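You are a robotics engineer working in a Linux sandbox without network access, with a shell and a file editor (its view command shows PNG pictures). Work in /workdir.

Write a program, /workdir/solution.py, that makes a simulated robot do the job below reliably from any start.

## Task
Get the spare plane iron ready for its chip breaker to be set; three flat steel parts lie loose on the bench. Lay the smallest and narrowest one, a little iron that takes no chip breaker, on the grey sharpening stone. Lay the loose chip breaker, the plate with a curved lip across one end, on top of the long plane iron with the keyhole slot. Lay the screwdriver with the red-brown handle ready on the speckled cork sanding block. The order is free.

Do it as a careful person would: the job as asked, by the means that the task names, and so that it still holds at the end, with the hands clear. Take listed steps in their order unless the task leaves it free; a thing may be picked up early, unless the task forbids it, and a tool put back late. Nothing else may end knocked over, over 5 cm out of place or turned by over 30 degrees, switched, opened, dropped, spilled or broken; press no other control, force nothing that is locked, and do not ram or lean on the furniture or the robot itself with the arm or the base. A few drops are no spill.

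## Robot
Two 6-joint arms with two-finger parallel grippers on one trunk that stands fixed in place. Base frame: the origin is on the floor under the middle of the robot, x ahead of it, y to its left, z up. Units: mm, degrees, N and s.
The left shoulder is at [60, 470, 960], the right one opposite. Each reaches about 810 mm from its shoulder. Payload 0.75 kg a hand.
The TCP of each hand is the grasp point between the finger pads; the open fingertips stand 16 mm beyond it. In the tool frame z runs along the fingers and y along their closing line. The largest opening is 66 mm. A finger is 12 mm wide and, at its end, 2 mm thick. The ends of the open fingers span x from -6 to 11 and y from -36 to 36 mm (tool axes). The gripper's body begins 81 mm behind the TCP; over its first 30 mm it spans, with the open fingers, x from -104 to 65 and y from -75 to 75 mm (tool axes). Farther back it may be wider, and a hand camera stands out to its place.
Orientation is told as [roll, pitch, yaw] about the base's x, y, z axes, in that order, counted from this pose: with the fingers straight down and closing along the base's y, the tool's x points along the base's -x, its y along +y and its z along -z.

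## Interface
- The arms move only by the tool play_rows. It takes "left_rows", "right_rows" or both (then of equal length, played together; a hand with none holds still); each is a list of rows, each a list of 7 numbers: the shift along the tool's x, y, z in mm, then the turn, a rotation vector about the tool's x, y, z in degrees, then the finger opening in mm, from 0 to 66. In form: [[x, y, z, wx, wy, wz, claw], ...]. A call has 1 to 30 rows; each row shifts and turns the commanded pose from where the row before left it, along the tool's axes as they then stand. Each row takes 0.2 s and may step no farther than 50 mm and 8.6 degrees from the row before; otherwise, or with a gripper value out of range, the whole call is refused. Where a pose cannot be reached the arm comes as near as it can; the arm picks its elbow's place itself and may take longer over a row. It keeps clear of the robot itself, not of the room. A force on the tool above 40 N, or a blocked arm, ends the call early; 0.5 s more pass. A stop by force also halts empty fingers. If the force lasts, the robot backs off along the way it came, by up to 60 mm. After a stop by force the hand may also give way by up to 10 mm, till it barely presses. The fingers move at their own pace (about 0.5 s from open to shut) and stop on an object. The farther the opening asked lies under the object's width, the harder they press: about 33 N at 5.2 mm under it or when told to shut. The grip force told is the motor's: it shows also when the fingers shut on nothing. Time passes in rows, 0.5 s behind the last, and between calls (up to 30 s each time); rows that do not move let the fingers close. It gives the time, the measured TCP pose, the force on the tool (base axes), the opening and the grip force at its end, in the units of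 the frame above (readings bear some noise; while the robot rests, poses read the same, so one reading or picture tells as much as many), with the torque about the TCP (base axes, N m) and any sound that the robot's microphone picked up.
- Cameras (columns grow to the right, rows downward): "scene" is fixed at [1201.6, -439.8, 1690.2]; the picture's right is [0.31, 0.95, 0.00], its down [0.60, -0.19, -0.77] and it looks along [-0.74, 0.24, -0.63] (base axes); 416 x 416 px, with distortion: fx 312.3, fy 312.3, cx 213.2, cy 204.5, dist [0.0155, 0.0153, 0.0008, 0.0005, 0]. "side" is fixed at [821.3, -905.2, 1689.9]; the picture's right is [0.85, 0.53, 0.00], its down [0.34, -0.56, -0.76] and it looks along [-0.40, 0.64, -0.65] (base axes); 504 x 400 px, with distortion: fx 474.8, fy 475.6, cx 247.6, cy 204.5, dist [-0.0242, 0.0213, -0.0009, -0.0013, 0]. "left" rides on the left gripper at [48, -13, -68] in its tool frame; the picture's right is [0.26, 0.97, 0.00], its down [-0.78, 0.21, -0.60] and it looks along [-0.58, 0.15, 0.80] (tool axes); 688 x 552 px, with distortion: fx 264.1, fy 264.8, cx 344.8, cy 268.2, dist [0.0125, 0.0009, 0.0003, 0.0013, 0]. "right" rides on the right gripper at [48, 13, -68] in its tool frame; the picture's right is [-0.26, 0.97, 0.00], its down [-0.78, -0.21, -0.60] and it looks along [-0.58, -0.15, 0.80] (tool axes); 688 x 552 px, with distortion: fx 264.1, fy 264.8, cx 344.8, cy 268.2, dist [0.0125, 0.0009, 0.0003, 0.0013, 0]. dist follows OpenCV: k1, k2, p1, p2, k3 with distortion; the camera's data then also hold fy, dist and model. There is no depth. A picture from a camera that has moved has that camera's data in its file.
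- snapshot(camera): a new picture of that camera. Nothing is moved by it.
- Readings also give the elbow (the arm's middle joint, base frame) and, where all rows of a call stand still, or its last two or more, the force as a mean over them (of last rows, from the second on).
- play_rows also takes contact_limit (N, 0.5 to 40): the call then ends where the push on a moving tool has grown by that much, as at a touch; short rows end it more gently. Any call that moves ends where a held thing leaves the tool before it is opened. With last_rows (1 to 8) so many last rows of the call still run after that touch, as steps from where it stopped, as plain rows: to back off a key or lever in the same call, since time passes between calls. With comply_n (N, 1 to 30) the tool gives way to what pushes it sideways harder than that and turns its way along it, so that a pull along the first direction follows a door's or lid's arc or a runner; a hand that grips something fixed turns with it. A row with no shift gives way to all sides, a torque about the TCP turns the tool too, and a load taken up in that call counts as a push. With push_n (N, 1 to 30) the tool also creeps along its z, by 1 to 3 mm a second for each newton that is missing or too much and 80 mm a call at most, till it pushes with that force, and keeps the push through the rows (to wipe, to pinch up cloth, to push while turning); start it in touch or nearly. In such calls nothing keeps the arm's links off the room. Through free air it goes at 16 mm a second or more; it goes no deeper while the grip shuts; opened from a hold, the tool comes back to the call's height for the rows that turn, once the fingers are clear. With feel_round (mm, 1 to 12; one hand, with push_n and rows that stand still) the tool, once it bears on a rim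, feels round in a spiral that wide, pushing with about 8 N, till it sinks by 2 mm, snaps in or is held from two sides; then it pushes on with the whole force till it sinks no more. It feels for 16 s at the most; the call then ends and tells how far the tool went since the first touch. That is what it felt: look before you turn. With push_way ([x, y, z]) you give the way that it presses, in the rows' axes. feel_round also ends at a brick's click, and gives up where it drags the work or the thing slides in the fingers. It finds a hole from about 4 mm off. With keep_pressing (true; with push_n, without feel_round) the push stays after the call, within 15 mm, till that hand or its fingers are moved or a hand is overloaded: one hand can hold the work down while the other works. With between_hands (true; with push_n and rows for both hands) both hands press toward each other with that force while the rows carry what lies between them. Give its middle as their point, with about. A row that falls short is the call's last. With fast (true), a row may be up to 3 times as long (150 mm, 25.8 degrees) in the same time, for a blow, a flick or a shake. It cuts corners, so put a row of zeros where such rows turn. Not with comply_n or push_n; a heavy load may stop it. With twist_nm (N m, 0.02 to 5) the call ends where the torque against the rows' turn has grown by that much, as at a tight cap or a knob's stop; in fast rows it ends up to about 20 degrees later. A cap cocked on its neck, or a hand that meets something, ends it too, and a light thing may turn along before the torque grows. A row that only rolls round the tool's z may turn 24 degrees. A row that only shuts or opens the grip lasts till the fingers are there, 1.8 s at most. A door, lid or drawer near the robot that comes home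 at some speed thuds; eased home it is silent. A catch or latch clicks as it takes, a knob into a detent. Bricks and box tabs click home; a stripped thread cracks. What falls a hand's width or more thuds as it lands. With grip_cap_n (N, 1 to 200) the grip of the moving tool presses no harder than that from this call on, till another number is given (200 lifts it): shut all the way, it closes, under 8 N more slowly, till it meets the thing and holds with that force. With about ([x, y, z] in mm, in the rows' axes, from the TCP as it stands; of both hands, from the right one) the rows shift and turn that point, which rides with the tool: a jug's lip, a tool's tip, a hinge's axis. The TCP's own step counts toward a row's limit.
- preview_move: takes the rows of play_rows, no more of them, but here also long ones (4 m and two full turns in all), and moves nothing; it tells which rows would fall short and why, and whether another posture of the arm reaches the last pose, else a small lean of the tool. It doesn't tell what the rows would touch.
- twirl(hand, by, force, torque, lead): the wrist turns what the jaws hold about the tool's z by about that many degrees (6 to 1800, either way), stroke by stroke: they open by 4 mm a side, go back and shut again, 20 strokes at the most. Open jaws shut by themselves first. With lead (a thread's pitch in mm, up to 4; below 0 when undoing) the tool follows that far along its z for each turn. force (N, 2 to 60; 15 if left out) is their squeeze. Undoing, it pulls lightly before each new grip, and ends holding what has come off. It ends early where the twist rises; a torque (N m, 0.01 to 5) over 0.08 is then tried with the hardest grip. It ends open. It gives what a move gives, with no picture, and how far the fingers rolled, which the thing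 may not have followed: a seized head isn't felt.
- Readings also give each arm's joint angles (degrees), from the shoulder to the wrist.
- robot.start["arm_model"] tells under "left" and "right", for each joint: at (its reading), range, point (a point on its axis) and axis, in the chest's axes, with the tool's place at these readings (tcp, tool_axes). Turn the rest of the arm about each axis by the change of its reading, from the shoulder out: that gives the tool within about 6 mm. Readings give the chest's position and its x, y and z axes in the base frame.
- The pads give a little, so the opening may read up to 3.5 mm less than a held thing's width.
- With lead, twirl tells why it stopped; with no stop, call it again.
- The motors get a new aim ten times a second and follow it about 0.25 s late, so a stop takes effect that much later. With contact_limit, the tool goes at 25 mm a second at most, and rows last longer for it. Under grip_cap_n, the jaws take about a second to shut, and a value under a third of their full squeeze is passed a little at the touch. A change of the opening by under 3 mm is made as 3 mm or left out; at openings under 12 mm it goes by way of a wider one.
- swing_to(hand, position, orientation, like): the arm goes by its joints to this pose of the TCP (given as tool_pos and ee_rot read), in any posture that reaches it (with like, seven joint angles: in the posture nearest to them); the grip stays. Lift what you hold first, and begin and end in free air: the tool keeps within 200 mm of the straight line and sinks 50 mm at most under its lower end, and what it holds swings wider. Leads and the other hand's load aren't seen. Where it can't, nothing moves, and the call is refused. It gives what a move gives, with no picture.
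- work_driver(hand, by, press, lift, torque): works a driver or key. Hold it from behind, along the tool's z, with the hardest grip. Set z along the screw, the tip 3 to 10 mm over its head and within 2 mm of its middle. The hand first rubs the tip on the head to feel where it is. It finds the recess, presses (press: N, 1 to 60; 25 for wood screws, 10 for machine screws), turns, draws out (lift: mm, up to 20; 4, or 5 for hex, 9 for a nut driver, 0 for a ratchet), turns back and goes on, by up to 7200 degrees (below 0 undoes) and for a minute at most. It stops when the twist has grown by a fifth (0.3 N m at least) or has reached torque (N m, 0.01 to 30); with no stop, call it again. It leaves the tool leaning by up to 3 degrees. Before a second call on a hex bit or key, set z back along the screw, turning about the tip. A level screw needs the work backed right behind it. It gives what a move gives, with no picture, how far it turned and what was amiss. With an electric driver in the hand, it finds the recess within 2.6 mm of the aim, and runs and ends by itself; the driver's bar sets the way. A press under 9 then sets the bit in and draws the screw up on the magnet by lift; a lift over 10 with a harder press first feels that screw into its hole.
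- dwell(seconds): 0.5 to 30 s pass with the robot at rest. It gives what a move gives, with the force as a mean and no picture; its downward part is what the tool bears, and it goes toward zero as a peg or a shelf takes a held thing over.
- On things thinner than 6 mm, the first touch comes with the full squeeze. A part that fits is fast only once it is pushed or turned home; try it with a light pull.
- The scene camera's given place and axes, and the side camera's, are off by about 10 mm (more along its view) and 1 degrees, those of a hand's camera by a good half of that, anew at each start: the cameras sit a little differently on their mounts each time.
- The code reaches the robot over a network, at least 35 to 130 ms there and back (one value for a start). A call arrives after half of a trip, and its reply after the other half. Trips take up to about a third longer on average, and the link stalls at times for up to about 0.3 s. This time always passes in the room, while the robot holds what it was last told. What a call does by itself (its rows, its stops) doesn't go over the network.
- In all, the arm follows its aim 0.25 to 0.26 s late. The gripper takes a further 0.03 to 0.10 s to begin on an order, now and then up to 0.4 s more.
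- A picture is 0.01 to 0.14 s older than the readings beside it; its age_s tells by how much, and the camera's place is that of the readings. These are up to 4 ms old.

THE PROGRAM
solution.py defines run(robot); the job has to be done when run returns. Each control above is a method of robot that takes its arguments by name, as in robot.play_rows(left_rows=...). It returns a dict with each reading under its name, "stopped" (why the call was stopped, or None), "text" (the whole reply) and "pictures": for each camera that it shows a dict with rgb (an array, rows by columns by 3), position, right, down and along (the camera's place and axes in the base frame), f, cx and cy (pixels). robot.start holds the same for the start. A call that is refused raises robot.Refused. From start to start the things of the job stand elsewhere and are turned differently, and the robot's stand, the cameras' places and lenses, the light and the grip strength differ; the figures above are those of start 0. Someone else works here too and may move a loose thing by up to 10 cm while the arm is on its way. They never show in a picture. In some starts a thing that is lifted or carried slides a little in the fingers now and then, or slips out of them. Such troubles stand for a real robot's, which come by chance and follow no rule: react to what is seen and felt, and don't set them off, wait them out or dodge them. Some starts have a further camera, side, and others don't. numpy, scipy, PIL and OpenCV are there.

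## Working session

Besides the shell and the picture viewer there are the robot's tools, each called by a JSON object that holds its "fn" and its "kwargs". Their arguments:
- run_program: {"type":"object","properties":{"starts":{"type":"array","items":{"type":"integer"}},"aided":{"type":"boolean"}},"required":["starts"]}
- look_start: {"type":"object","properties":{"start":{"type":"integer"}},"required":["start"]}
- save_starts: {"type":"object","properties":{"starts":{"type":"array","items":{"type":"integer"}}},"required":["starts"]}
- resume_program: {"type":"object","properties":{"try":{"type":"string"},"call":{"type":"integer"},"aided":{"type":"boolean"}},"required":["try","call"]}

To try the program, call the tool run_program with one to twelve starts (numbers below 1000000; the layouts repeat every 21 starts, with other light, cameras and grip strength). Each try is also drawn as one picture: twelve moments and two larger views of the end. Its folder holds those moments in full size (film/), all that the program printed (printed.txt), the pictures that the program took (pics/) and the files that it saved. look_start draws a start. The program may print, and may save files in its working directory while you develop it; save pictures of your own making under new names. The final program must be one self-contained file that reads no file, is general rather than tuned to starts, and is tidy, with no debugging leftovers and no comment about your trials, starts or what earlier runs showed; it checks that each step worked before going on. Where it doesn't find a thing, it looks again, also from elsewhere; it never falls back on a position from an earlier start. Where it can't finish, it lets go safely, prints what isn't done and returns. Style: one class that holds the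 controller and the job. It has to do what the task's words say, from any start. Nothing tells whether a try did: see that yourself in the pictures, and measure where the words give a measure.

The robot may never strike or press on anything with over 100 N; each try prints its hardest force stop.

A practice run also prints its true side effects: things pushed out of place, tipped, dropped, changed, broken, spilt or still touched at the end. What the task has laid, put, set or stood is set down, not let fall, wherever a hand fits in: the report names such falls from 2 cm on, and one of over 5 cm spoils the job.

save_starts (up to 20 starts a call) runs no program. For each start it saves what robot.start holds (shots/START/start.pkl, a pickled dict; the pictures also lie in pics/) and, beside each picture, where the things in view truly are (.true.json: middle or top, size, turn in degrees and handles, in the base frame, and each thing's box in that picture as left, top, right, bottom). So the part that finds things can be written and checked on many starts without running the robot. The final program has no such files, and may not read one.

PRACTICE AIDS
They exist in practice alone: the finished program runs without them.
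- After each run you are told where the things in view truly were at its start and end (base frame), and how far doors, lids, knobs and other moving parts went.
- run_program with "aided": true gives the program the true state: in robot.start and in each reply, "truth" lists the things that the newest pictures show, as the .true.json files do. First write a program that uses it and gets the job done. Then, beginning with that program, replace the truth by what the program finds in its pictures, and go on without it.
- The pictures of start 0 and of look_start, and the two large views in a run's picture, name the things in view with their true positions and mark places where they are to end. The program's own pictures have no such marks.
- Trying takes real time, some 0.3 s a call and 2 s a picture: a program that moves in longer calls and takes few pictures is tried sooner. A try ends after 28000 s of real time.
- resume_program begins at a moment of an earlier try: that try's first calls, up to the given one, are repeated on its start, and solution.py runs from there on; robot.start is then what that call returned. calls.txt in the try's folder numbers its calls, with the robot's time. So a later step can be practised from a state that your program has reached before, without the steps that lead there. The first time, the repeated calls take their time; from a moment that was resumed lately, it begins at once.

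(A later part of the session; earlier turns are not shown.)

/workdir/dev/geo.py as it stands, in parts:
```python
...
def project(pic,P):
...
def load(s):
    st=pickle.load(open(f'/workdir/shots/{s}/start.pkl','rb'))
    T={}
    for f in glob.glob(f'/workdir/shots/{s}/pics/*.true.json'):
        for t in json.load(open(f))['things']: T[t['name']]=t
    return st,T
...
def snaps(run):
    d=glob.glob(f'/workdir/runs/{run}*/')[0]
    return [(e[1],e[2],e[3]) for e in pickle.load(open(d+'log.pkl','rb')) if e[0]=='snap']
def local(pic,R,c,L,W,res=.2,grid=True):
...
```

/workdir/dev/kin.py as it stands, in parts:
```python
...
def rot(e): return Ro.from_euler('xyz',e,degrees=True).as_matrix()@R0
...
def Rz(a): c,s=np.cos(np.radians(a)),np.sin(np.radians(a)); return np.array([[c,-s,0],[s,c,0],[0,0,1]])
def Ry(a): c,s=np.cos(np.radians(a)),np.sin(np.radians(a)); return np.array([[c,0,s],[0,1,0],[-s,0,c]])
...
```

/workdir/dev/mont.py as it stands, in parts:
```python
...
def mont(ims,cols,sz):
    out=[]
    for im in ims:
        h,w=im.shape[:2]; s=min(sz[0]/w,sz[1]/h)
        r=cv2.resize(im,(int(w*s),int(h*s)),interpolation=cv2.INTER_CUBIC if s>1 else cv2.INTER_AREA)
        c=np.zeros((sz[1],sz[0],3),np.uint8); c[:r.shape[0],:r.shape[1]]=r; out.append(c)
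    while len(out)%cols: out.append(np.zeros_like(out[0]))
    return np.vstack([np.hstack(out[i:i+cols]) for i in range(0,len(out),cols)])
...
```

View /workdir/tmp/lay.png

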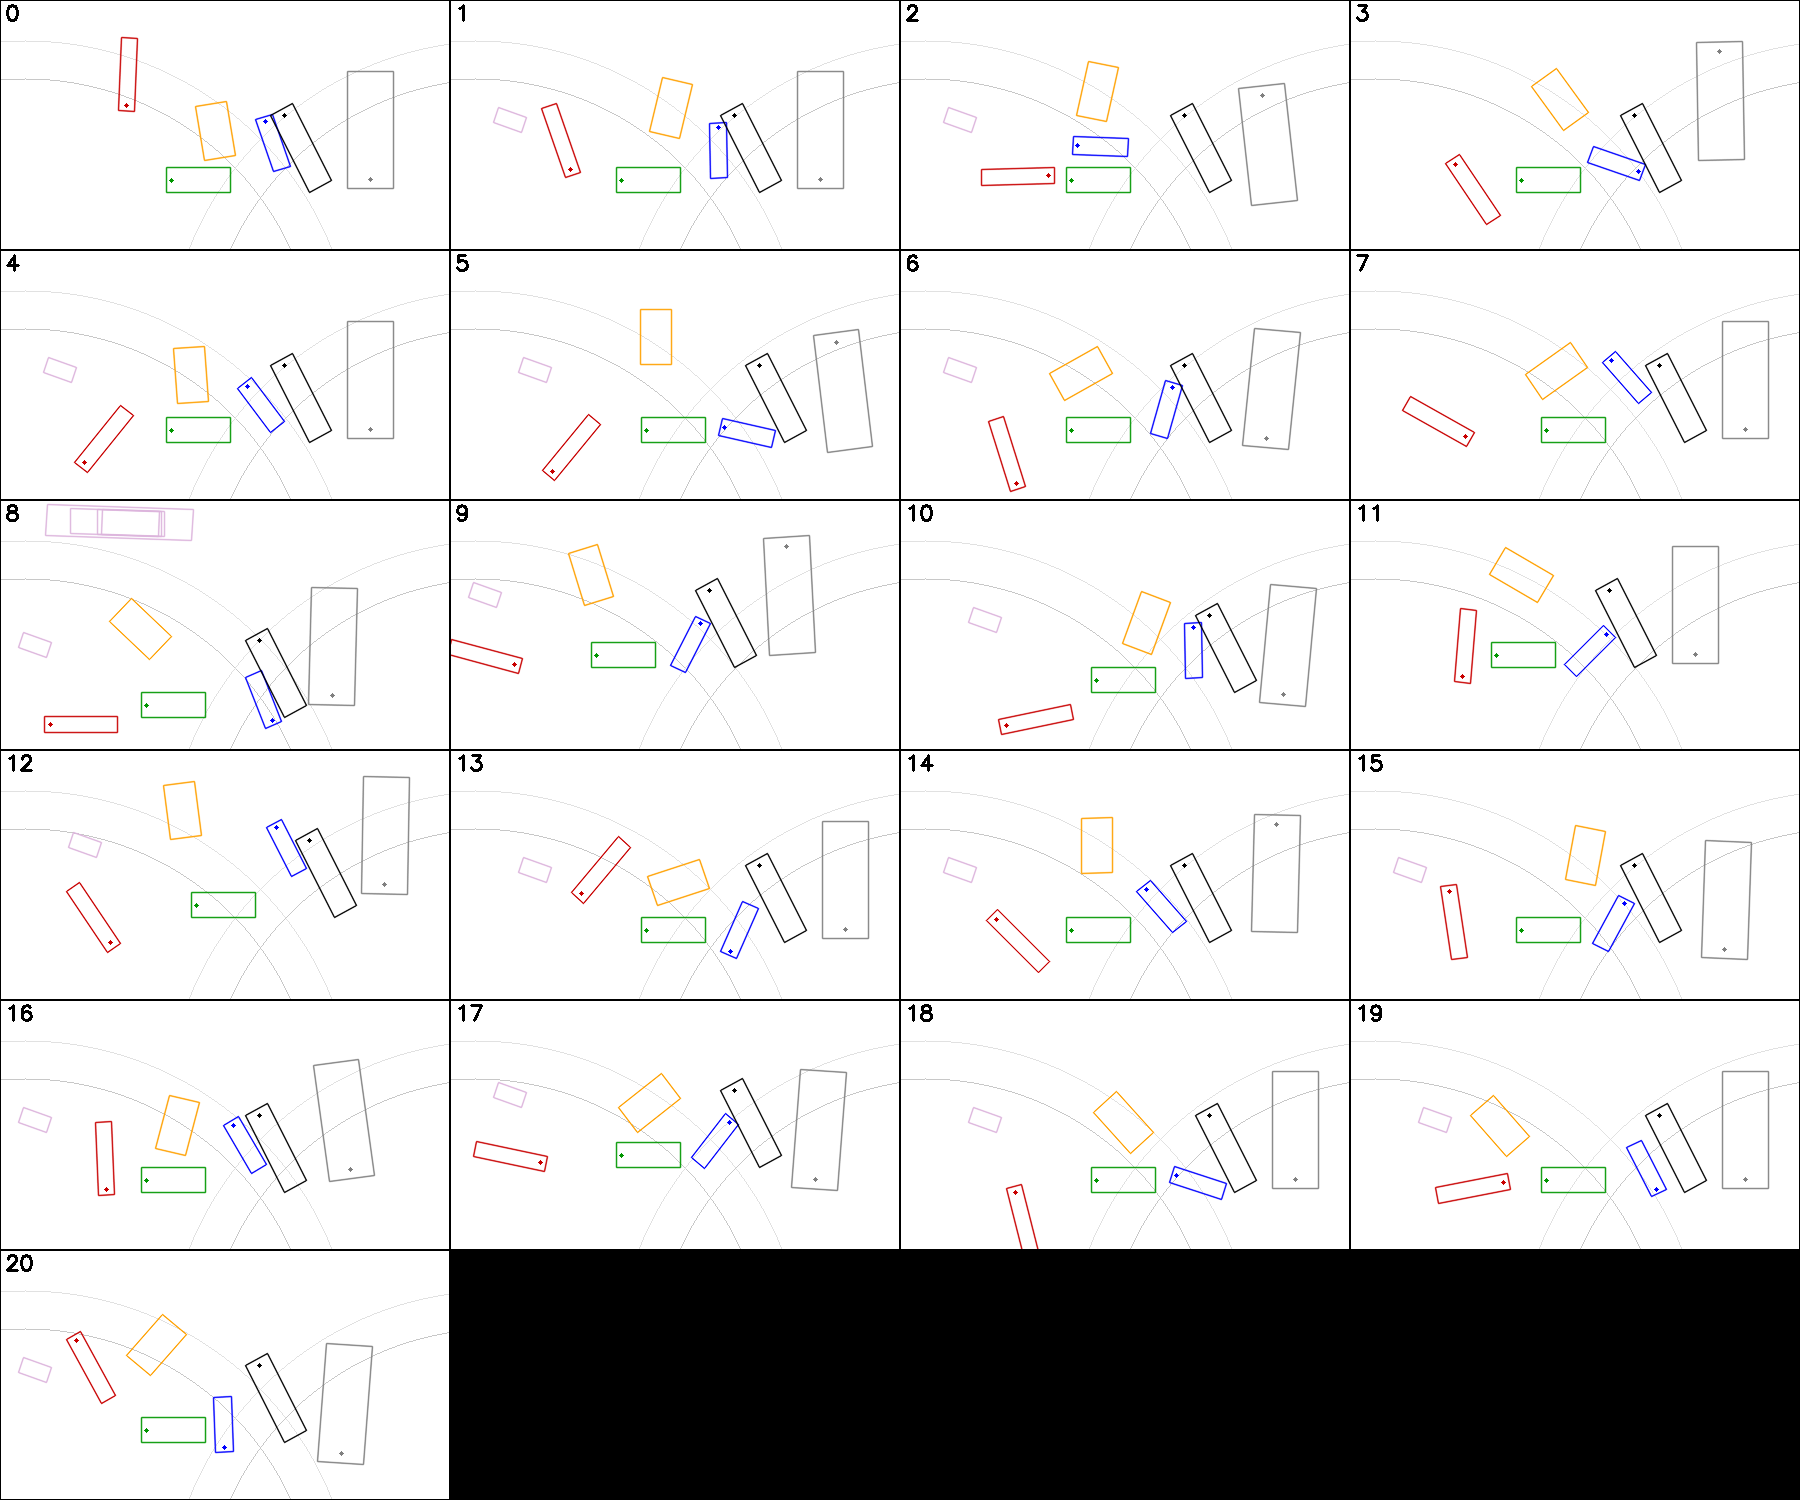

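```bash
cd /workdir; ls runs/003_start1/pics | tr '\n' ' '; python - <<'E'
import cv2,numpy as np
ims=[]
for n in ('043','032','034'):
    im=cv2.imread(f'/workdir/runs/003_start1/pics/{n}_left.png')
    im=(255*(im/255.)**.5).astype(np.uint8)
    c=cv2.resize(im[150:350,170:530],None,fx=5,fy=5,interpolation=cv2.INTER_CUBIC)
    for u in range(180,530,20):
        cv2.putText(c,str(u),((u-170)*5-12,14),0,.45,(0,255,255),1)
        for v in range(160,350,20): cv2.circle(c,((u-170)*5+2,(v-150)*5+2),2,(0,255,0),-1)
    for v in range(160,350,20): cv2.putText(c,str(v),(0,(v-150)*5+5),0,.45,(0,255,255),1)
    ims.append(c)
cv2.imwrite('tmp/f.png',np.vstack([i[:660] for i in ims]))
E
```

```text
000_left.json 000_left.png 000_right.json 000_right.png 000_scene.json 000_scene.png 000_side.json 000_side.png 002_left.json 002_left.png 006_left.json 006_left.png 008_left.json 008_left.png 010_left.json 010_left.png 027_left.json 027_left.png 029_left.json 029_left.png 032_left.json 032_left.png 034_left.json 034_left.png 036_left.json 036_left.png 038_left.json 038_left.png 041_left.json 041_left.png 043_left.json 043_left.png 
```

View /workdir/tmp/f.png

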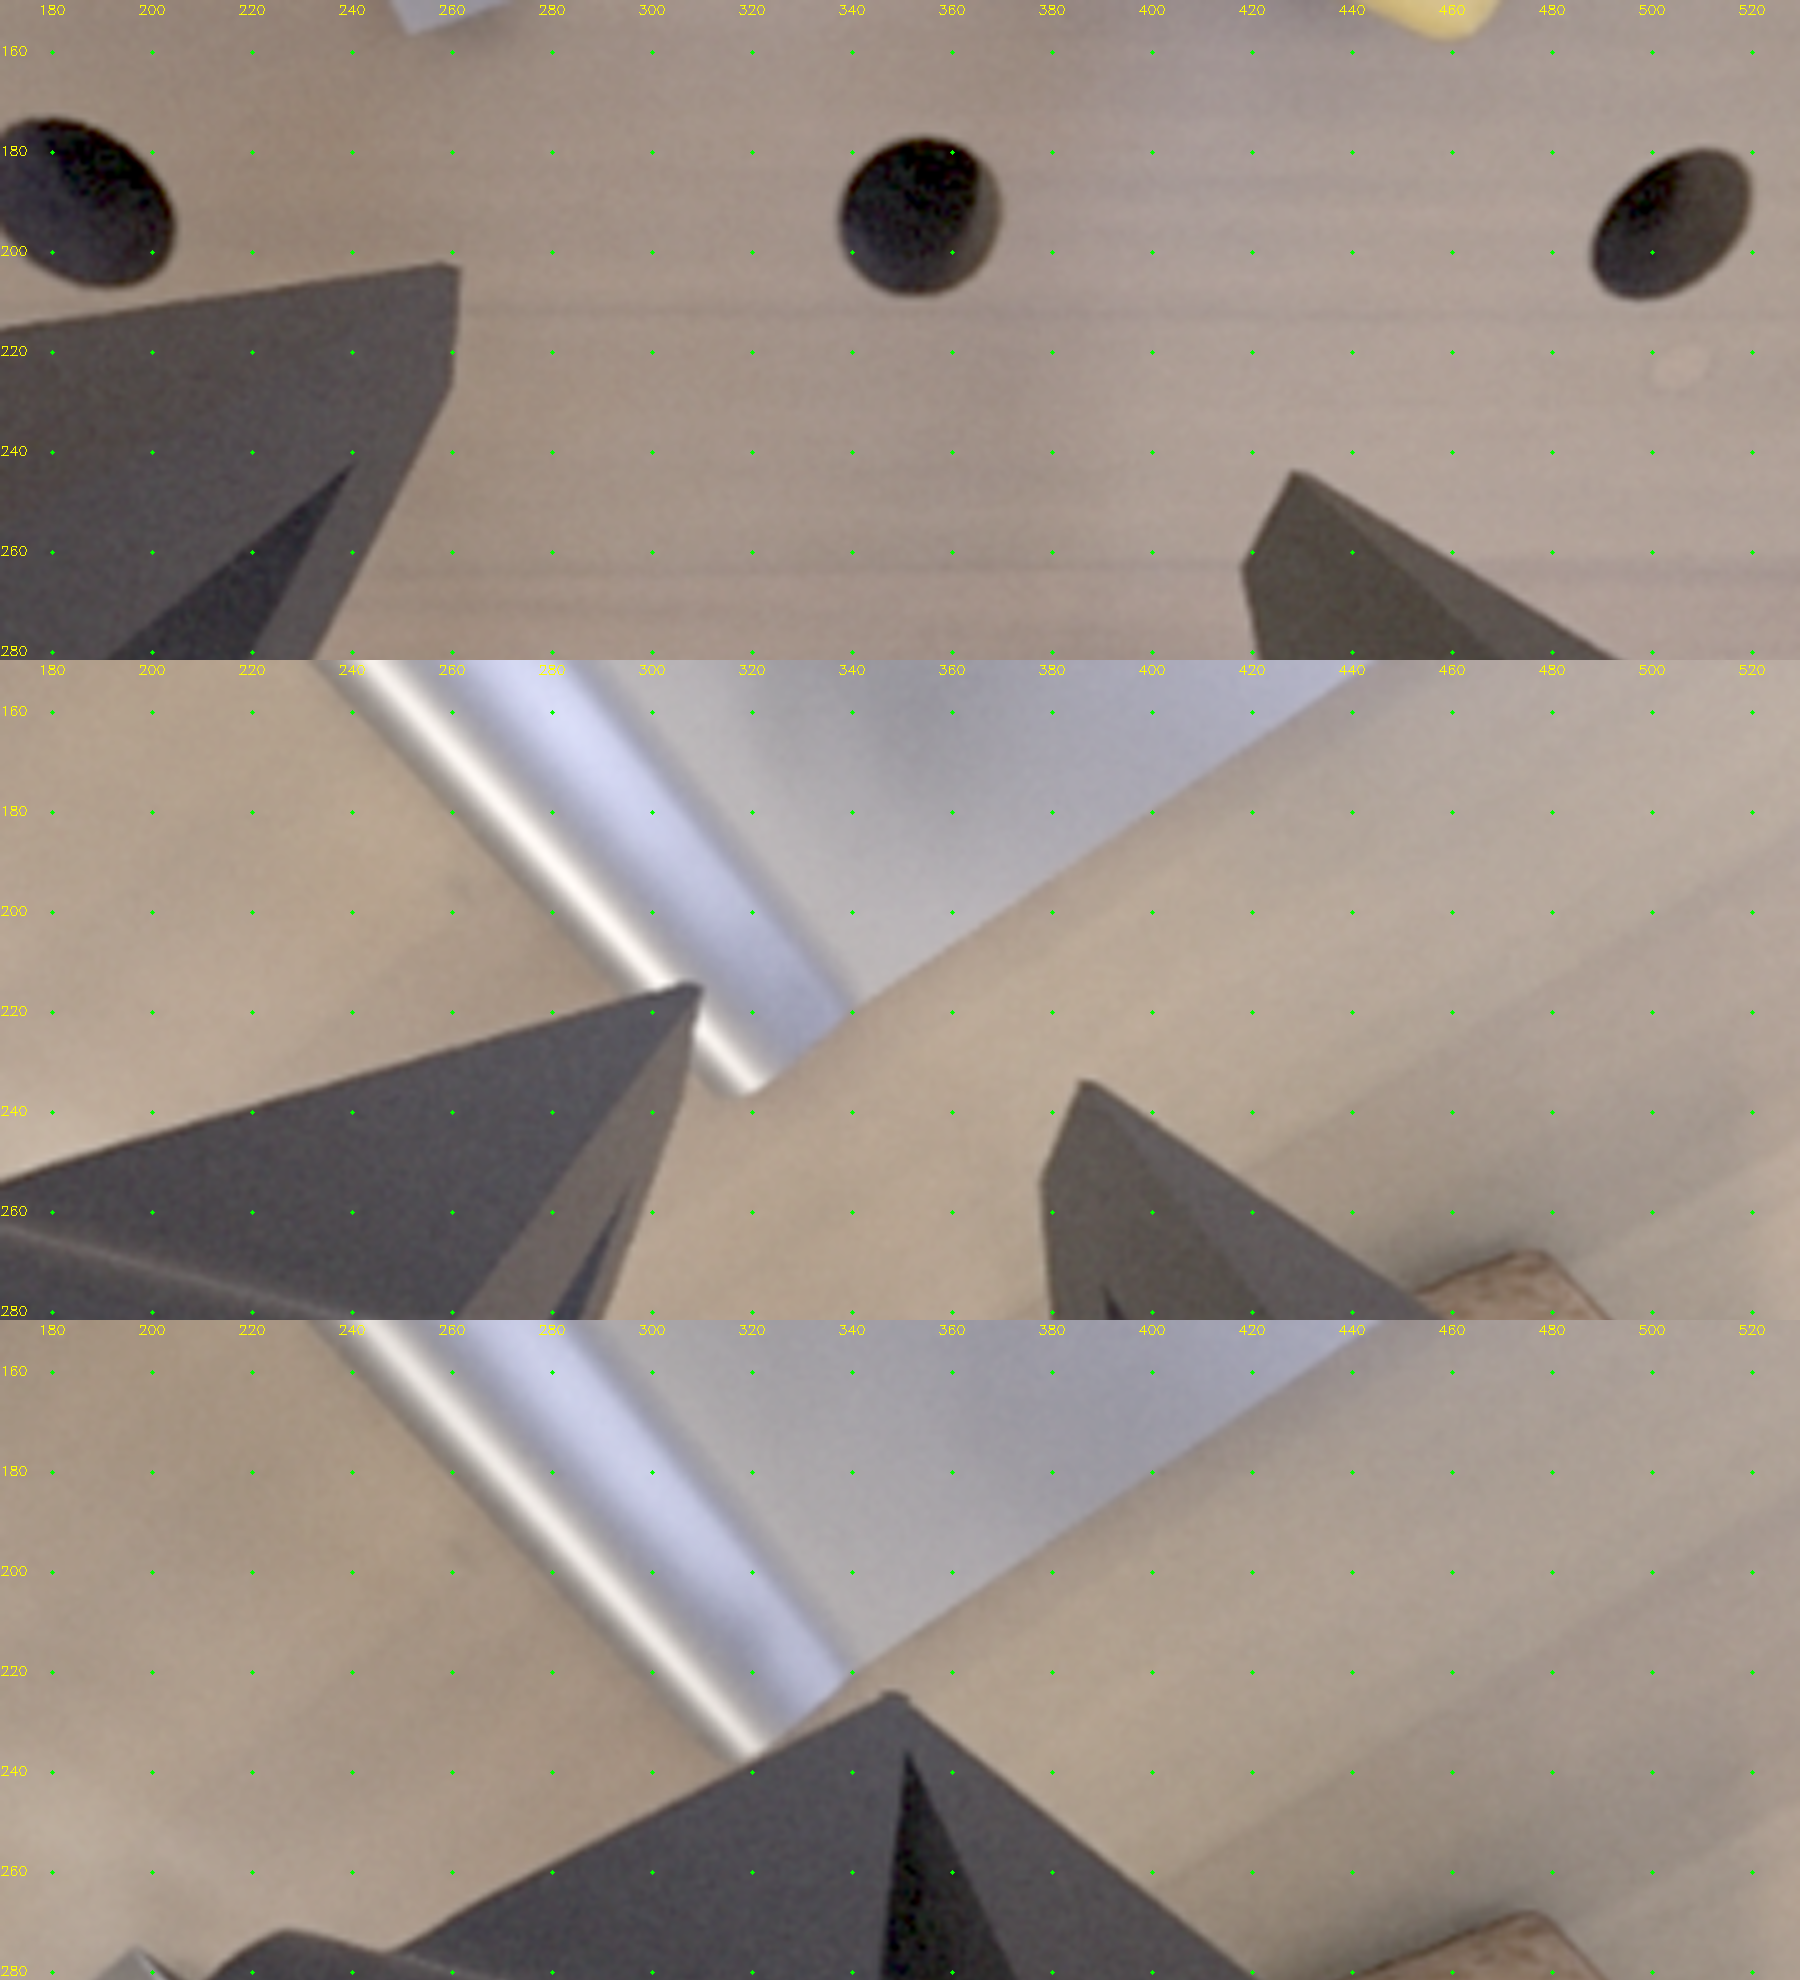

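```bash
cd /workdir; cat > dev/fing.py <<'E'
import sys; sys.path.insert(0,'/workdir/dev')
from geo import *; from kin import *
from scipy.optimize import least_squares
from scipy.ndimage import map_coordinates
np.set_printoptions(precision=2,suppress=True,linewidth=200)
log=pickle.load(open('runs/003_start1/log.pkl','rb'))
sn=[];last=None
for e in log:
    r=e[3]
    if 'left_tool_pos' in r: last=r
    elif e[0]=='snap': sn.append((r['pictures']['left'] if 'pictures' in r else r,last))
print(len(sn),[ (s[1]['left_gripper_width']) for s in sn])
for pic,r in sn:
    R=rot(r['left_ee_rot']); print(R.T@(np.array(pic['position'])-r['left_tool_pos']),(R.T@np.array([pic['right'],pic['down'],pic['along']]).T).T.ravel()*100, pic['cx'],pic['cy'])
E
python dev/fing.py 2>&1 | tail -20; cat dev/mounts.py
```

```text
12 [66.0, 66.0, 66.0, 66.0, 66.0, 66.0, 30.1, 0.0, 66.0, 66.0, 66.0, 66.0]
[ 47.02 -12.25 -68.16] [ 25.65  96.65  -0.01 -77.51  20.57 -59.75 -57.74  15.34  80.18] 344.8 268.2
[ 48.05 -12.07 -67.06] [ 25.29  96.74   0.01 -77.68  20.31 -59.61 -57.68  15.08  80.29] 344.8 268.2
[ 48.17 -12.31 -67.64] [ 25.55  96.67  -0.15 -77.47  20.37 -59.87 -57.85  15.42  80.1 ] 344.8 268.2
[ 48.08 -12.42 -67.86] [ 25.53  96.69  -0.08 -77.56  20.44 -59.7  -57.7   15.31  80.22] 344.8 268.2
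[ 47.69 -12.16 -68.08] [ 25.63  96.65   0.   -77.46  20.55 -59.82 -57.82  15.34  80.13] 344.8 268.2
[ 48.21 -11.98 -68.48] [ 25.68  96.65  -0.09 -77.51  20.54 -59.76 -57.74  15.41  80.19] 344.8 268.2
[ 47.68 -11.88 -67.92] [ 25.55  96.68  -0.05 -77.54  20.46 -59.74 -57.75  15.29  80.2 ] 344.8 268.2
[ 47.66 -11.85 -67.84] [ 25.57  96.67  -0.01 -77.52  20.49 -59.76 -57.77  15.29  80.18] 344.8 268.2
[ 47.27 -12.18 -68.06] [ 25.81  96.61   0.01 -77.49  20.7  -59.73 -57.71  15.41  80.19] 344.8 268.2
[ 47.63 -11.67 -68.4 ] [ 25.58  96.68   0.11 -77.42  20.57 -59.85 -57.88  15.22  80.12] 344.8 268.2
[ 47.79 -11.79 -66.99] [ 25.69  96.64  -0.14 -77.76  20.59 -59.4  -57.37  15.37  80.45] 344.8 268.2
[ 47.75 -11.81 -68.02] [ 25.64  96.66   0.1  -77.56  20.64 -59.65 -57.67  15.22  80.27] 344.8 268.2
import sys; sys.path.insert(0,'dev')
from geo import *
from scipy.spatial.transform import Rotation as Ro
np.set_printoptions(precision=2,suppress=True,linewidth=200)
for s in range(0,40,2):
    st,T=load(s)
    for h in('left','right'):
        R=Ro.from_euler('xyz',st[h+'_ee_rot'],degrees=True).as_matrix()@np.diag([-1,1,-1.])
        p=st['pictures'][h]
        print(s,h,R.T@(p['position']-st[h+'_tool_pos']),R.T@p['right'],R.T@p['along'],p['f'],p['cx'],p['cy'],p['dist'], st[h+'_gripper_width'])
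```

```bash
cd /workdir; cat > dev/fing.py <<'E'
import sys; sys.path.insert(0,'/workdir/dev')
from geo import *; from kin import *
from scipy.optimize import least_squares
from scipy.ndimage import map_coordinates
np.set_printoptions(precision=2,suppress=True,linewidth=200)
log=pickle.load(open('runs/003_start1/log.pkl','rb'))
sn=[];last=None
for e in log:
    r=e[3]
    if 'left_tool_pos' in r: last=r
    elif e[0]=='snap': sn.append((r['pictures']['left'] if 'pictures' in r else r,last))
AX=np.array([[.256,.9667,0],[-.7752,.2053,-.5974],[-.5775,.1529,.8019]])
def cam(pic,d): return dict(pic,position=np.array([47.8,-12.1,-68])+d,right=AX[0],down=AX[1],along=AX[2])
# hand-picked
obs={(66,-1):[(261.5,203.3),(260,226.5),(258,202)],(66,1):[(428,243.7),(417.7,263),(431,244.2)],(30.1,-1):[(310.2,215.3),(306.5,236.5),(307,214)],(30.1,1):[(385.7,233.7),(377.5,254.5),(388,234)]}
def res(x):
    d=x[:3]; wid,e,t,dz=x[3:7]; out=[]
    for (w,s),o in obs.items():
        P=np.array([[6,s*(w/2+e),16],[6-wid,s*(w/2+e),16+dz],[6,s*(w/2+e+t),16]])
        out+=list((project(cam(sn[0][0],d),P)-o).ravel())
    return np.array(out)
r=least_squares(res,[0,0,0,12,0,1.5,0]); print(r.x,r.fun)
E
python dev/fing.py 2>&1 | tail -20
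```

```text
[ 3.07 -1.37 -6.71  9.77 -0.19  1.23  0.03] [-0.01  0.16 -0.35  0.34  0.02  0.63  0.07 -0.35  0.15 -0.4  -0.09 -0.18  0.2  -0.08 -0.56  0.82  0.14  0.44 -0.08 -0.47 -0.11 -1.03  0.6  -0.06]
```

```bash
cd /workdir; cat > dev/fing2.py <<'E'
import sys; sys.path.insert(0,'/workdir/dev')
from geo import *; from kin import *
from scipy.optimize import least_squares
from scipy.ndimage import map_coordinates
np.set_printoptions(precision=2,suppress=True,linewidth=200)
log=pickle.load(open('runs/003_start1/log.pkl','rb'))
sn=[];last=None
for e in log:
    r=e[3]
    if 'left_tool_pos' in r: last=r
    elif e[0]=='snap': sn.append((r['pictures']['left'] if 'pictures' in r else r,last))
AX=np.array([[.256,.9667,0],[-.7752,.2053,-.5974],[-.5775,.1529,.8019]])
def cam(pic,d,h='left'):
    m=np.array([1,1 if h=='left' else -1,1]); A=AX*m; A[0]*=m[1]
    if len(d)>3: A=A@Ro.from_rotvec(np.radians(d[3:])).as_matrix().T
    return dict(pic,position=np.array([47.8,-12.5,-68])*m+d[:3],right=A[0],down=A[1],along=A[2])
def model(m,w):
    x1,x2,e,t,a,b,c,k=m; P=[];T=[]
    L=np.linspace(2,30,15)[:,None]
    for s in(-1,1):
        d=np.array([a,s*b,-1]); P.append([x1,s*(w/2+e+t),16]+L*d); T.append(np.tile(d*s,(15,1)))
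        if w<5: continue
        P.append(np.array([[x,s*(w/2+e),16] for x in np.linspace(x2+1.5,x1-1.5,8)])); T.append(np.tile([s,0,0],(8,1)))
        d=np.array([-c,s*k,-1]); P.append([x2,s*(w/2+e),16]+L*d); T.append(np.tile(-d*s,(15,1)))
    return np.vstack(P),np.vstack(T)
def proj(c,P,T):
    uv=project(c,P); t=project(c,P+.1*T)-uv; t/=np.linalg.norm(t,axis=1)[:,None]
    return uv,np.stack([t[:,1],-t[:,0]],1)
def hits(L,uv,n,r):
    s=np.arange(-r-1,r+1.1,.5); g=uv[:,None]+s[:,None]*n[:,None]
    p=map_coordinates(L,[g[...,1],g[...,0]],order=1); d=p[:,2:]-p[:,:-2]; s=s[1:-1]
    i=np.clip(d.argmax(1),1,len(s)-2); j=np.arange(len(i)); a,b,c=d[j,i-1],d[j,i],d[j,i+1]
    o=s[i]+np.clip(.25*(a-c)/(a-2*b+c-1e-9),-.5,.5)
    return uv+o[:,None]*n,b
def lum(p): return cv2.GaussianBlur(p['rgb'].astype(np.float32).mean(2),(0,0),.8)
if __name__=='__main__':
    data=[(sn[i][0],sn[i][1]['left_gripper_width']) for i in (6,7,11,10,9)]
    x=np.array([3.07,-1.37,-6.71,-3.77,-.19,1.23,.25,.35,.2,0])
    M=lambda x:np.r_[6,x[3:]]
    for r in(14,8,4,2,2):
        H=[]
        for p,w in data:
            uv,n=proj(cam(p,x[:3]),*model(M(x),w)); H.append((*hits(lum(p),uv,n,r),n))
        f=lambda x:np.concatenate([((project(cam(p,x[:3]),model(M(x),w)[0])-h)*n).sum(1)*(g>4) for (p,w),(h,g,n) in zip(data,H)])
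        o=least_squares(f,x,loss='cauchy',f_scale=r/5); x=o.x; print(x,np.median(abs(o.fun)))
    ims=[]
    for p,w in data[:3]:
        im=cv2.resize((255*(p['rgb'][:,:,::-1]/255.)**.6).astype(np.uint8),None,fx=2,fy=2)
        uv,n=proj(cam(p,x[:3]),*model(M(x),w))
        for a,b in zip(uv,n): cv2.line(im,tuple((a*2+.5).astype(int)),tuple(((a+3*b)*2+.5).astype(int)),(0,255,0),1)
        ims.append(im[340:760,200:1200])
    cv2.imwrite('tmp/f.png',np.vstack(ims))
E
python dev/fing2.py
```

```text
[ 2.77 -0.83 -5.76 -3.6  -0.59  2.12  0.21  0.41  0.35  0.09] 0.2988647014372626
[ 2.76 -0.84 -5.91 -3.76 -0.53  1.86  0.21  0.43  0.38  0.11] 0.2659625224207882
[ 3.03 -0.9  -6.26 -3.68 -0.41  2.13  0.21  0.42  0.38  0.11] 0.21503834736651037
[ 3.44 -0.98 -6.67 -3.5  -0.28  2.67  0.2   0.44  0.38  0.11] 0.13705810095241644
[ 3.35 -0.98 -6.79 -3.63 -0.27  2.32  0.2   0.45  0.37  0.11] 0.12314338713588564
```

View /workdir/tmp/f.png

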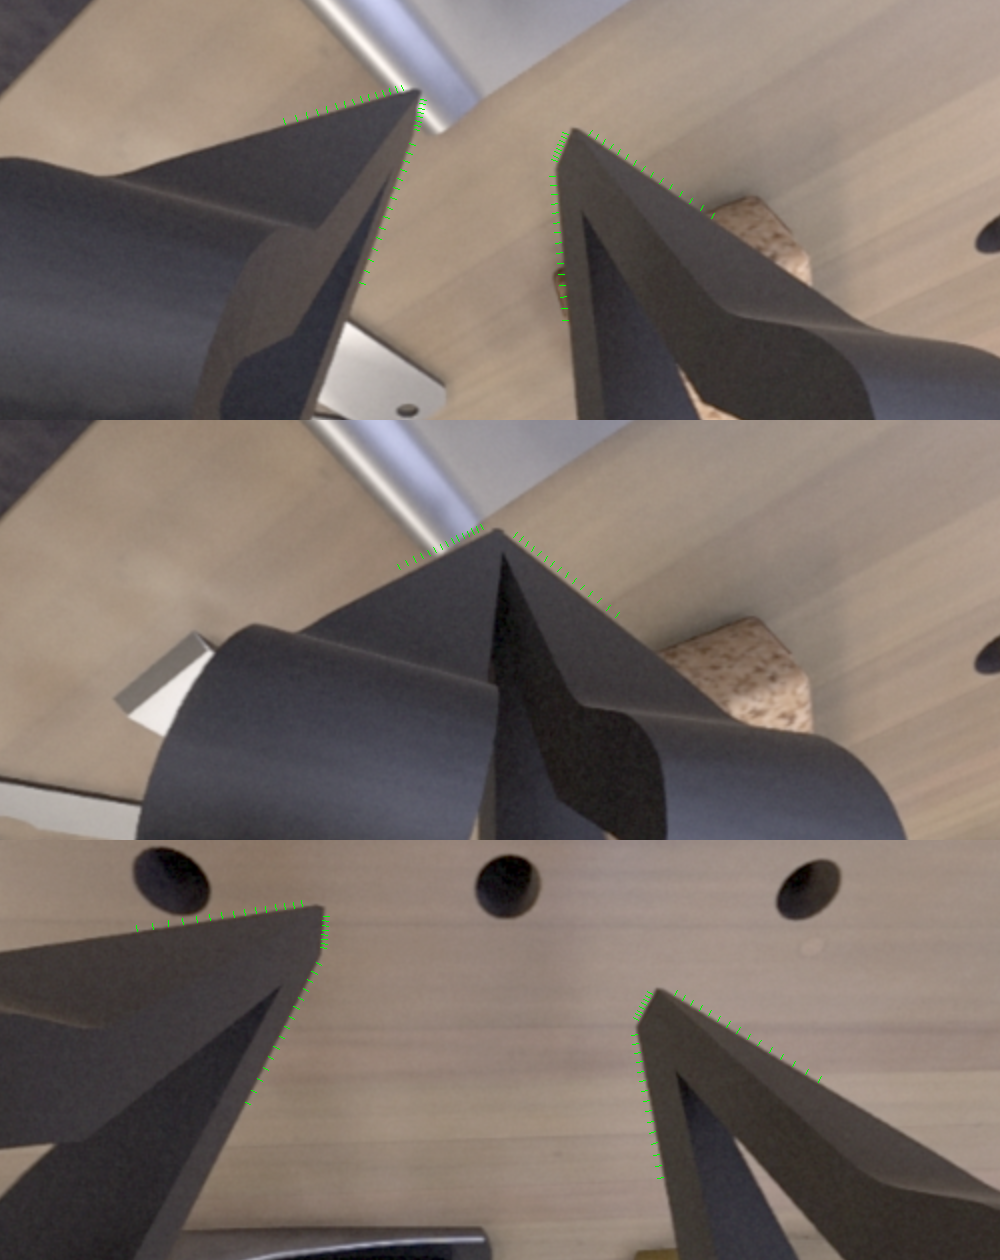

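```bash
cd /workdir; cat > dev/fing3.py <<'E'
from fing2 import *
m0=np.array([6,-3.65,-.27,2.2,.2,.44,.37,.11])
D=[]
for s in range(40):
    st,T=load(s)
    for h in('left','right'):
        p=st['pictures'][h]; w=st[h+'_gripper_width']; L=lum(p)
        P,Tn=model(m0,w); uv,n=proj(cam(p,np.zeros(3),h),P,Tn)
        G=cv2.GaussianBlur(np.log(L+15),(0,0),2); gx=cv2.Sobel(G,-1,1,0)/8; gy=cv2.Sobel(G,-1,0,1)/8
        g=np.arange(-15,15.1,1.); ds=np.stack(np.meshgrid(g,g,g),-1).reshape(-1,3)
        U=np.rint(project(cam(p,np.zeros(3),h),P[None]-ds[:,None])).astype(int); U[...,0]=U[...,0].clip(0,687); U[...,1]=U[...,1].clip(0,551)
        sc=np.minimum(gx[U[...,1],U[...,0]]*n[:,0]+gy[U[...,1],U[...,0]]*n[:,1],.1).mean(1); d=ds[sc.argmax()]
        for r in(4,2,2):
            uv,n=proj(cam(p,d,h),P,Tn); H,g=hits(L,uv,n,r)
            o=least_squares(lambda d:((project(cam(p,d,h),P)-H)*n).sum(1)*(g>4),d,loss='cauchy',f_scale=.6); d=o.x
        if (g>8).mean()>.9: D.append((s,h,p,w,d,H,g,n)); print(s,h,d,round(sc.max(),3),round(np.median(abs(o.fun)),2),w)
def f(x):
    out=[]
    for i,(s,h,p,w,d,H,g,n) in enumerate(D):
        d=x[7+6*i:13+6*i]; out+=[((project(cam(p,d,h),model(np.r_[6,x[:7]],w)[0])-H)*n).sum(1)*(g>4),d[3:]*.3]
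    return np.concatenate(out+[(x[:7]-m0[1:])*[0,5,0,5,0,0,5]])
x=np.r_[m0[1:],np.concatenate([np.r_[d[4],0,0,0] for d in D])]
o=least_squares(f,x,loss='cauchy',f_scale=.5,max_nfev=30); print(o.x[:7],np.median(abs(o.fun))); E=o.x[7:].reshape(-1,6); print(E.mean(0),E.std(0),len(D))
print('tip shift 3dof vs 6dof',np.array([ (Ro.from_rotvec(np.radians(e[3:])).inv().apply([-48,0,84]-e[:3])-([-48,0,84]-d[4])) for e,d in zip(E,D)]).std(0))
E
cd dev && sed -i "s#'runs/003#'/workdir/runs/003#" fing2.py && time python fing3.py
```

```text
1 left [ 3.33 -1.   -6.88] 0.098 0.23 66.0
2 left [-2.28  0.8  -1.99] 0.093 0.42 65.9
5 right [-4.89  0.58 -3.49] 0.082 0.29 66.0
6 left [ 5.03 -3.01 -5.4 ] 0.1 0.55 65.9
7 left [-0.26 -1.16  0.08] 0.095 0.29 66.0
8 left [ 3.27  6.02 -0.44] 0.1 0.31 66.0
8 right [ 3.04 -1.95 -9.89] 0.099 0.24 66.0
9 left [-2.2   2.58  6.81] 0.094 0.54 66.0
10 left [-2.25  1.29  1.57] 0.092 0.2 65.9
10 right [-1.1   6.3   2.56] 0.099 0.18 65.9
11 left [-7.68  3.15  3.27] 0.094 0.32 66.0
12 left [ 1.61  4.   -4.5 ] 0.093 0.27 65.9
14 left [-4.62  1.75 -1.38] 0.092 0.19 66.1
16 left [1.54 0.77 4.18] 0.099 0.27 66.0
17 left [ 0.15 -2.45 -1.94] 0.09 0.14 65.9
18 left [ 0.94  3.13 -8.33] 0.097 0.29 66.0
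19 left [-6.19  2.61  0.62] 0.089 0.21 65.9
20 left [-11.4    1.95   5.3 ] 0.089 0.32 66.0
21 left [-4.54  0.92 -1.69] 0.098 0.36 65.9
22 right [ 4.04 -6.8  -5.84] 0.099 0.39 66.0
23 left [-4.39  0.57 -2.54] 0.093 0.27 66.1
24 left [-2.06  2.93  1.71] 0.093 0.15 66.0
24 right [-1.57  0.77  7.23] 0.09 0.46 66.0
25 left [-0.44  1.8  -1.81] 0.098 0.59 65.9
26 left [-12.49   6.47   3.31] 0.088 0.3 66.0
28 right [-0.85  0.67 -2.98] 0.093 0.18 66.0
29 left [-6.19  2.59  5.02] 0.1 0.19 66.0
29 right [ 2.82  5.96 -5.67] 0.1 0.31 66.0
30 left [-5.61  1.3   1.52] 0.095 0.14 65.9
31 right [-3.11 -0.49  3.13] 0.094 0.31 65.9
32 left [-9.59 -0.51  7.98] 0.092 0.25 66.0
33 left [-5.03 -0.92  5.23] 0.091 0.42 66.0
34 left [-0.54  1.83  0.15] 0.095 0.26 66.0
35 left [-6.05 -3.66  7.59] 0.092 0.16 65.9
35 right [ 2.69  6.93 -3.21] 0.1 0.27 65.9
36 left [-0.87 -3.11  1.41] 0.097 0.21 66.0
37 left [-9.85  6.17  5.66] 0.1 0.33 66.0
39 left [-8.17 -2.41  0.67] 0.093 0.29 66.0
[-3.71 -0.27  2.27  0.22  0.4   0.34  0.09] 0.0914859050509226
[-2.44  1.24  0.5  -0.03 -0.13  0.01] [4.23 2.74 4.62 0.39 0.3  0.33] 38
tip shift 3dof vs 6dof [0.15 0.17 0.3 ]
real	0m39.660s
user	0m39.347s
sys	0m4.037s
```

```bash
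cd /workdir; cat > dev/fit.py <<'E'
import sys; sys.path.insert(0,'/workdir/dev')
from geo import *; from kin import *
from scipy.optimize import least_squares
from scipy.ndimage import map_coordinates
np.set_printoptions(precision=2,suppress=True,linewidth=200)
def seg(pts,ns,close=False):
    pts=np.array(pts,float); P=[];T=[]
    for a,b,n in zip(pts,np.roll(pts,-1,0),ns):
        if not n: continue
        f=((np.arange(n)+1)/(n+1))[:,None]; P.append(a+(b-a)*f); T.append(np.tile((b-a)/np.linalg.norm(b-a),(n,1)))
    return np.vstack(P),np.vstack(T)
def arc(u,r,a0,a1,n,z):
    a=np.radians(np.linspace(a0,a1,n)); s=np.sign(a1-a0)
    return np.stack([u+r*np.cos(a),r*np.sin(a),z+0*a],1),s*np.stack([-np.sin(a),np.cos(a),0*a],1)
def slot(u0,u1,r,z,n): return [seg([(u0,r,z),(u1,r,z),(u1,-r,z),(u0,-r,z)],[n,0,n,0]),arc(u1,r,80,-80,6,z),arc(u0,r,-100,-260,6,z)]
def cat(l): return np.vstack([a for a,b in l]),np.vstack([b for a,b in l])
def small(m):
    w,t,ub,us,u2,v2,s0,s1,sr,hu,hr=m
    return cat([seg([(-55,-w,0),(ub,-w,t),(us,-w,t),(u2,-v2,t),(55,0,t),(u2,v2,t),(us,w,t),(ub,w,t),(-55,w,0)],[0,30,3,4,4,3,30,0,10])]+slot(s0,s1,sr,t,8)+[arc(hu,hr,330,0,12,t)])
def long(m):
    w,t,us,u2,v2,v3,ku,kr,s1,sr=m; a=np.degrees(np.arcsin(sr/kr))+8
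    return cat([seg([(-86.5,-w,t),(us,-w,t),(u2,-v2,t),(86.5,-v3,t),(86.5,v3,t),(u2,v2,t),(us,w,t),(-86.5,w,t)],[30,8,0,6,0,8,30,12]),
      seg([(ku+kr,sr,t),(s1,sr,t),(s1,-sr,t),(ku+kr,-sr,t)],[20,0,20,0]),arc(s1,sr,80,-80,6,t),arc(ku,kr,-a,a-360,14,t)])
def breaker(m):
    w,zl,ul,us,u2,v2,v3,s0,s1,sr,q0,q1,qv=m; t=0
    return cat([seg([(-64,-w,zl),(ul,-w,t),(us,-w,t),(u2,-v2,t),(64,-v3,t),(64,v3,t),(u2,v2,t),(us,w,t),(ul,w,t),(-64,w,zl)],[0,30,8,0,8,0,8,30,0,12]),
      seg([(q0,qv,t),(q1,qv,t),(q1,-qv,t),(q0,-qv,t)],[2,3,2,3])]+slot(s0,s1,sr,t,4))
SHP={'block plane iron':(small,[17.5,3,-48.7,47,53.5,12,-17.5,3.5,4.5,46.5,4.25]),'spare iron':(long,[25.4,2,51,85,16,13,-52,9.5,63.5,5.5]),'spare chip breaker':(breaker,[25.4,-2,-48,38,61,16.5,12,-10.75,-.25,6.25,28,34,4])}
def feats(p):
    I=cv2.GaussianBlur(p['rgb'].astype(np.float32),(0,0),.8)+12
    return np.stack([np.log(I.mean(2)),np.log(I[...,0]/I[...,2])])
def proj(c,P,T):
    uv=project(c,P); t=project(c,P+.1*T)-uv; t/=np.linalg.norm(t,axis=1)[:,None]
    return uv,np.stack([-t[:,1],t[:,0]],1)
def hits(F,uv,n,r):
    s=np.arange(-r-1,r+1.1,.5); g=np.nan_to_num(uv[:,None]+s[:,None]*n[:,None])
    p=np.array([map_coordinates(f,[g[...,1],g[...,0]],order=1,mode='nearest') for f in F]); d=p[...,2:]-p[...,:-2]; s=s[1:-1]
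    d=np.sqrt(d[0]**2*.5+np.maximum(d[1],0)**2*2)
    i=np.clip(d.argmax(1),1,len(s)-2); j=np.arange(len(i)); a,b,c=d[j,i-1],d[j,i],d[j,i+1]
    o=s[i]+np.clip(.25*(a-c)/(a-2*b+c-1e-9),-.5,.5)
    ok=(uv[:,0]>3)&(uv[:,0]<684)&(uv[:,1]>3)&(uv[:,1]<548)&(b>.025)&(p[0].min(1)>np.log(12))
    return np.nan_to_num(uv+o[:,None]*n),ok
def pose0(t):
    R=Rz(t['yaw']+90); c=np.array([*t['centre'][:2],880.])
    if t['name']=='spare chip breaker': R=R@Ry(-5.3); c[2]=889
    return R,c
def app(R,c,x): return Ro.from_rotvec(np.radians(x[3:6])).as_matrix()@R,c+x[:3]
def mask(p):
    L=cv2.GaussianBlur(p['rgb'].astype(np.float32).max(2),(0,0),1.5)<62
    L[:150]=0
    return cv2.dilate(cv2.morphologyEx(L.astype(np.uint8),cv2.MORPH_OPEN,np.ones((15,15))),np.ones((19,19)))
def vis(p,uv):
    u=np.nan_to_num(uv).astype(int); return p['mask'][u[:,1].clip(0,551),u[:,0].clip(0,687)]==0
def fit(p,P,T,R,c,rs=(24,16,10,6,3,2)):
    if 'F' not in p: p['F']=feats(p); p['mask']=mask(p)
    x=np.zeros(6)
    for r in rs:
        R1,c1=app(R,c,x); uv,n=proj(p,P@R1.T+c1,T@R1.T); H,ok=hits(p['F'],uv,n,r); ok&=vis(p,uv)
        def f(x):
            R1,c1=app(R,c,x); return np.r_[np.nan_to_num(((project(p,P@R1.T+c1)-H)*n).sum(1))[ok],x/[10,10,6,3,3,5]*r/2]
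        o=least_squares(f,x,loss='cauchy',f_scale=r/4); x=o.x
    return x,(abs(o.fun[:-6])<1).sum(),np.median(abs(o.fun[:-6])) if ok.any() else 9
def draw(p,P,T,R,c,L=200,W=70,res=.22):
    im=local(p,R,c+R[:,2]*P[:,2].max(),L,W,res,False)
    for q in P: cv2.circle(im,(int((q[0]+L/2)/res+.5),int((W/2-q[1])/res+.5)),1,(0,255,0),-1)
    return im
if __name__=='__main__':
    st,Tr=load(5); S=snaps('006'); ims=[];obs={}
    for name,idx in(('block plane iron',(0,1,2)),('spare iron',(1,2,3,4)),('spare chip breaker',(0,1,3,5,10,11))):
        fn,m=SHP[name]; P,T=fn(m); R,c=pose0(Tr[name])
        for i in idx:
            p=S[i][1]; x,k,e=fit(p,P,T,R,c); print(name,i,x,k,len(P),round(e,2)); ims.append(draw(p,P,T,*app(R,c,x)))
    from mont import mont
    cv2.imwrite('/workdir/tmp/f.png',mont(ims,2,ims[0].shape[1::-1]))
E
cd dev; python fit.py
```

```text
block plane iron 0 [ 1.35  0.11 -1.25  0.44  1.67 -1.63] 109 124 0.13
block plane iron 1 [ 1.53  0.25 -1.78  0.56  0.07 -1.52] 115 124 0.13
block plane iron 2 [ 3.54  2.39 -1.53  0.59  1.71 -1.68] 110 124 0.13
spare iron 1 [-0.27 -0.2  -2.04  0.07  0.47 -1.16] 62 154 0.25
spare iron 2 [ 2.02  0.94 -0.98  1.29  0.21 -1.29] 127 154 0.26
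spare iron 3 [ 1.81  1.28 -1.06  0.88  0.15 -1.25] 137 154 0.18
spare iron 4 [ 4.89 -0.25  1.94  0.44  0.54 -1.12] 148 154 0.16
spare chip breaker 0 [ 5.73  6.45 -2.96 -2.23  0.66 -1.62] 89 126 0.25
spare chip breaker 1 [ 5.83  6.41 -3.08 -2.44 -0.67 -2.38] 102 126 0.33
spare chip breaker 3 [ 7.42  5.87 -0.17 -2.72  0.19 -1.38] 112 126 0.29
spare chip breaker 5 [-7.57  3.78 -0.27  0.55 -1.58 -2.29] 95 126 0.13
spare chip breaker 10 [ 3.69  8.74  3.56  0.31 -1.22 -2.74] 97 126 0.19
spare chip breaker 11 [ 8.38  0.03  3.45 -1.38 -0.25 -2.77] 83 126 0.25
```

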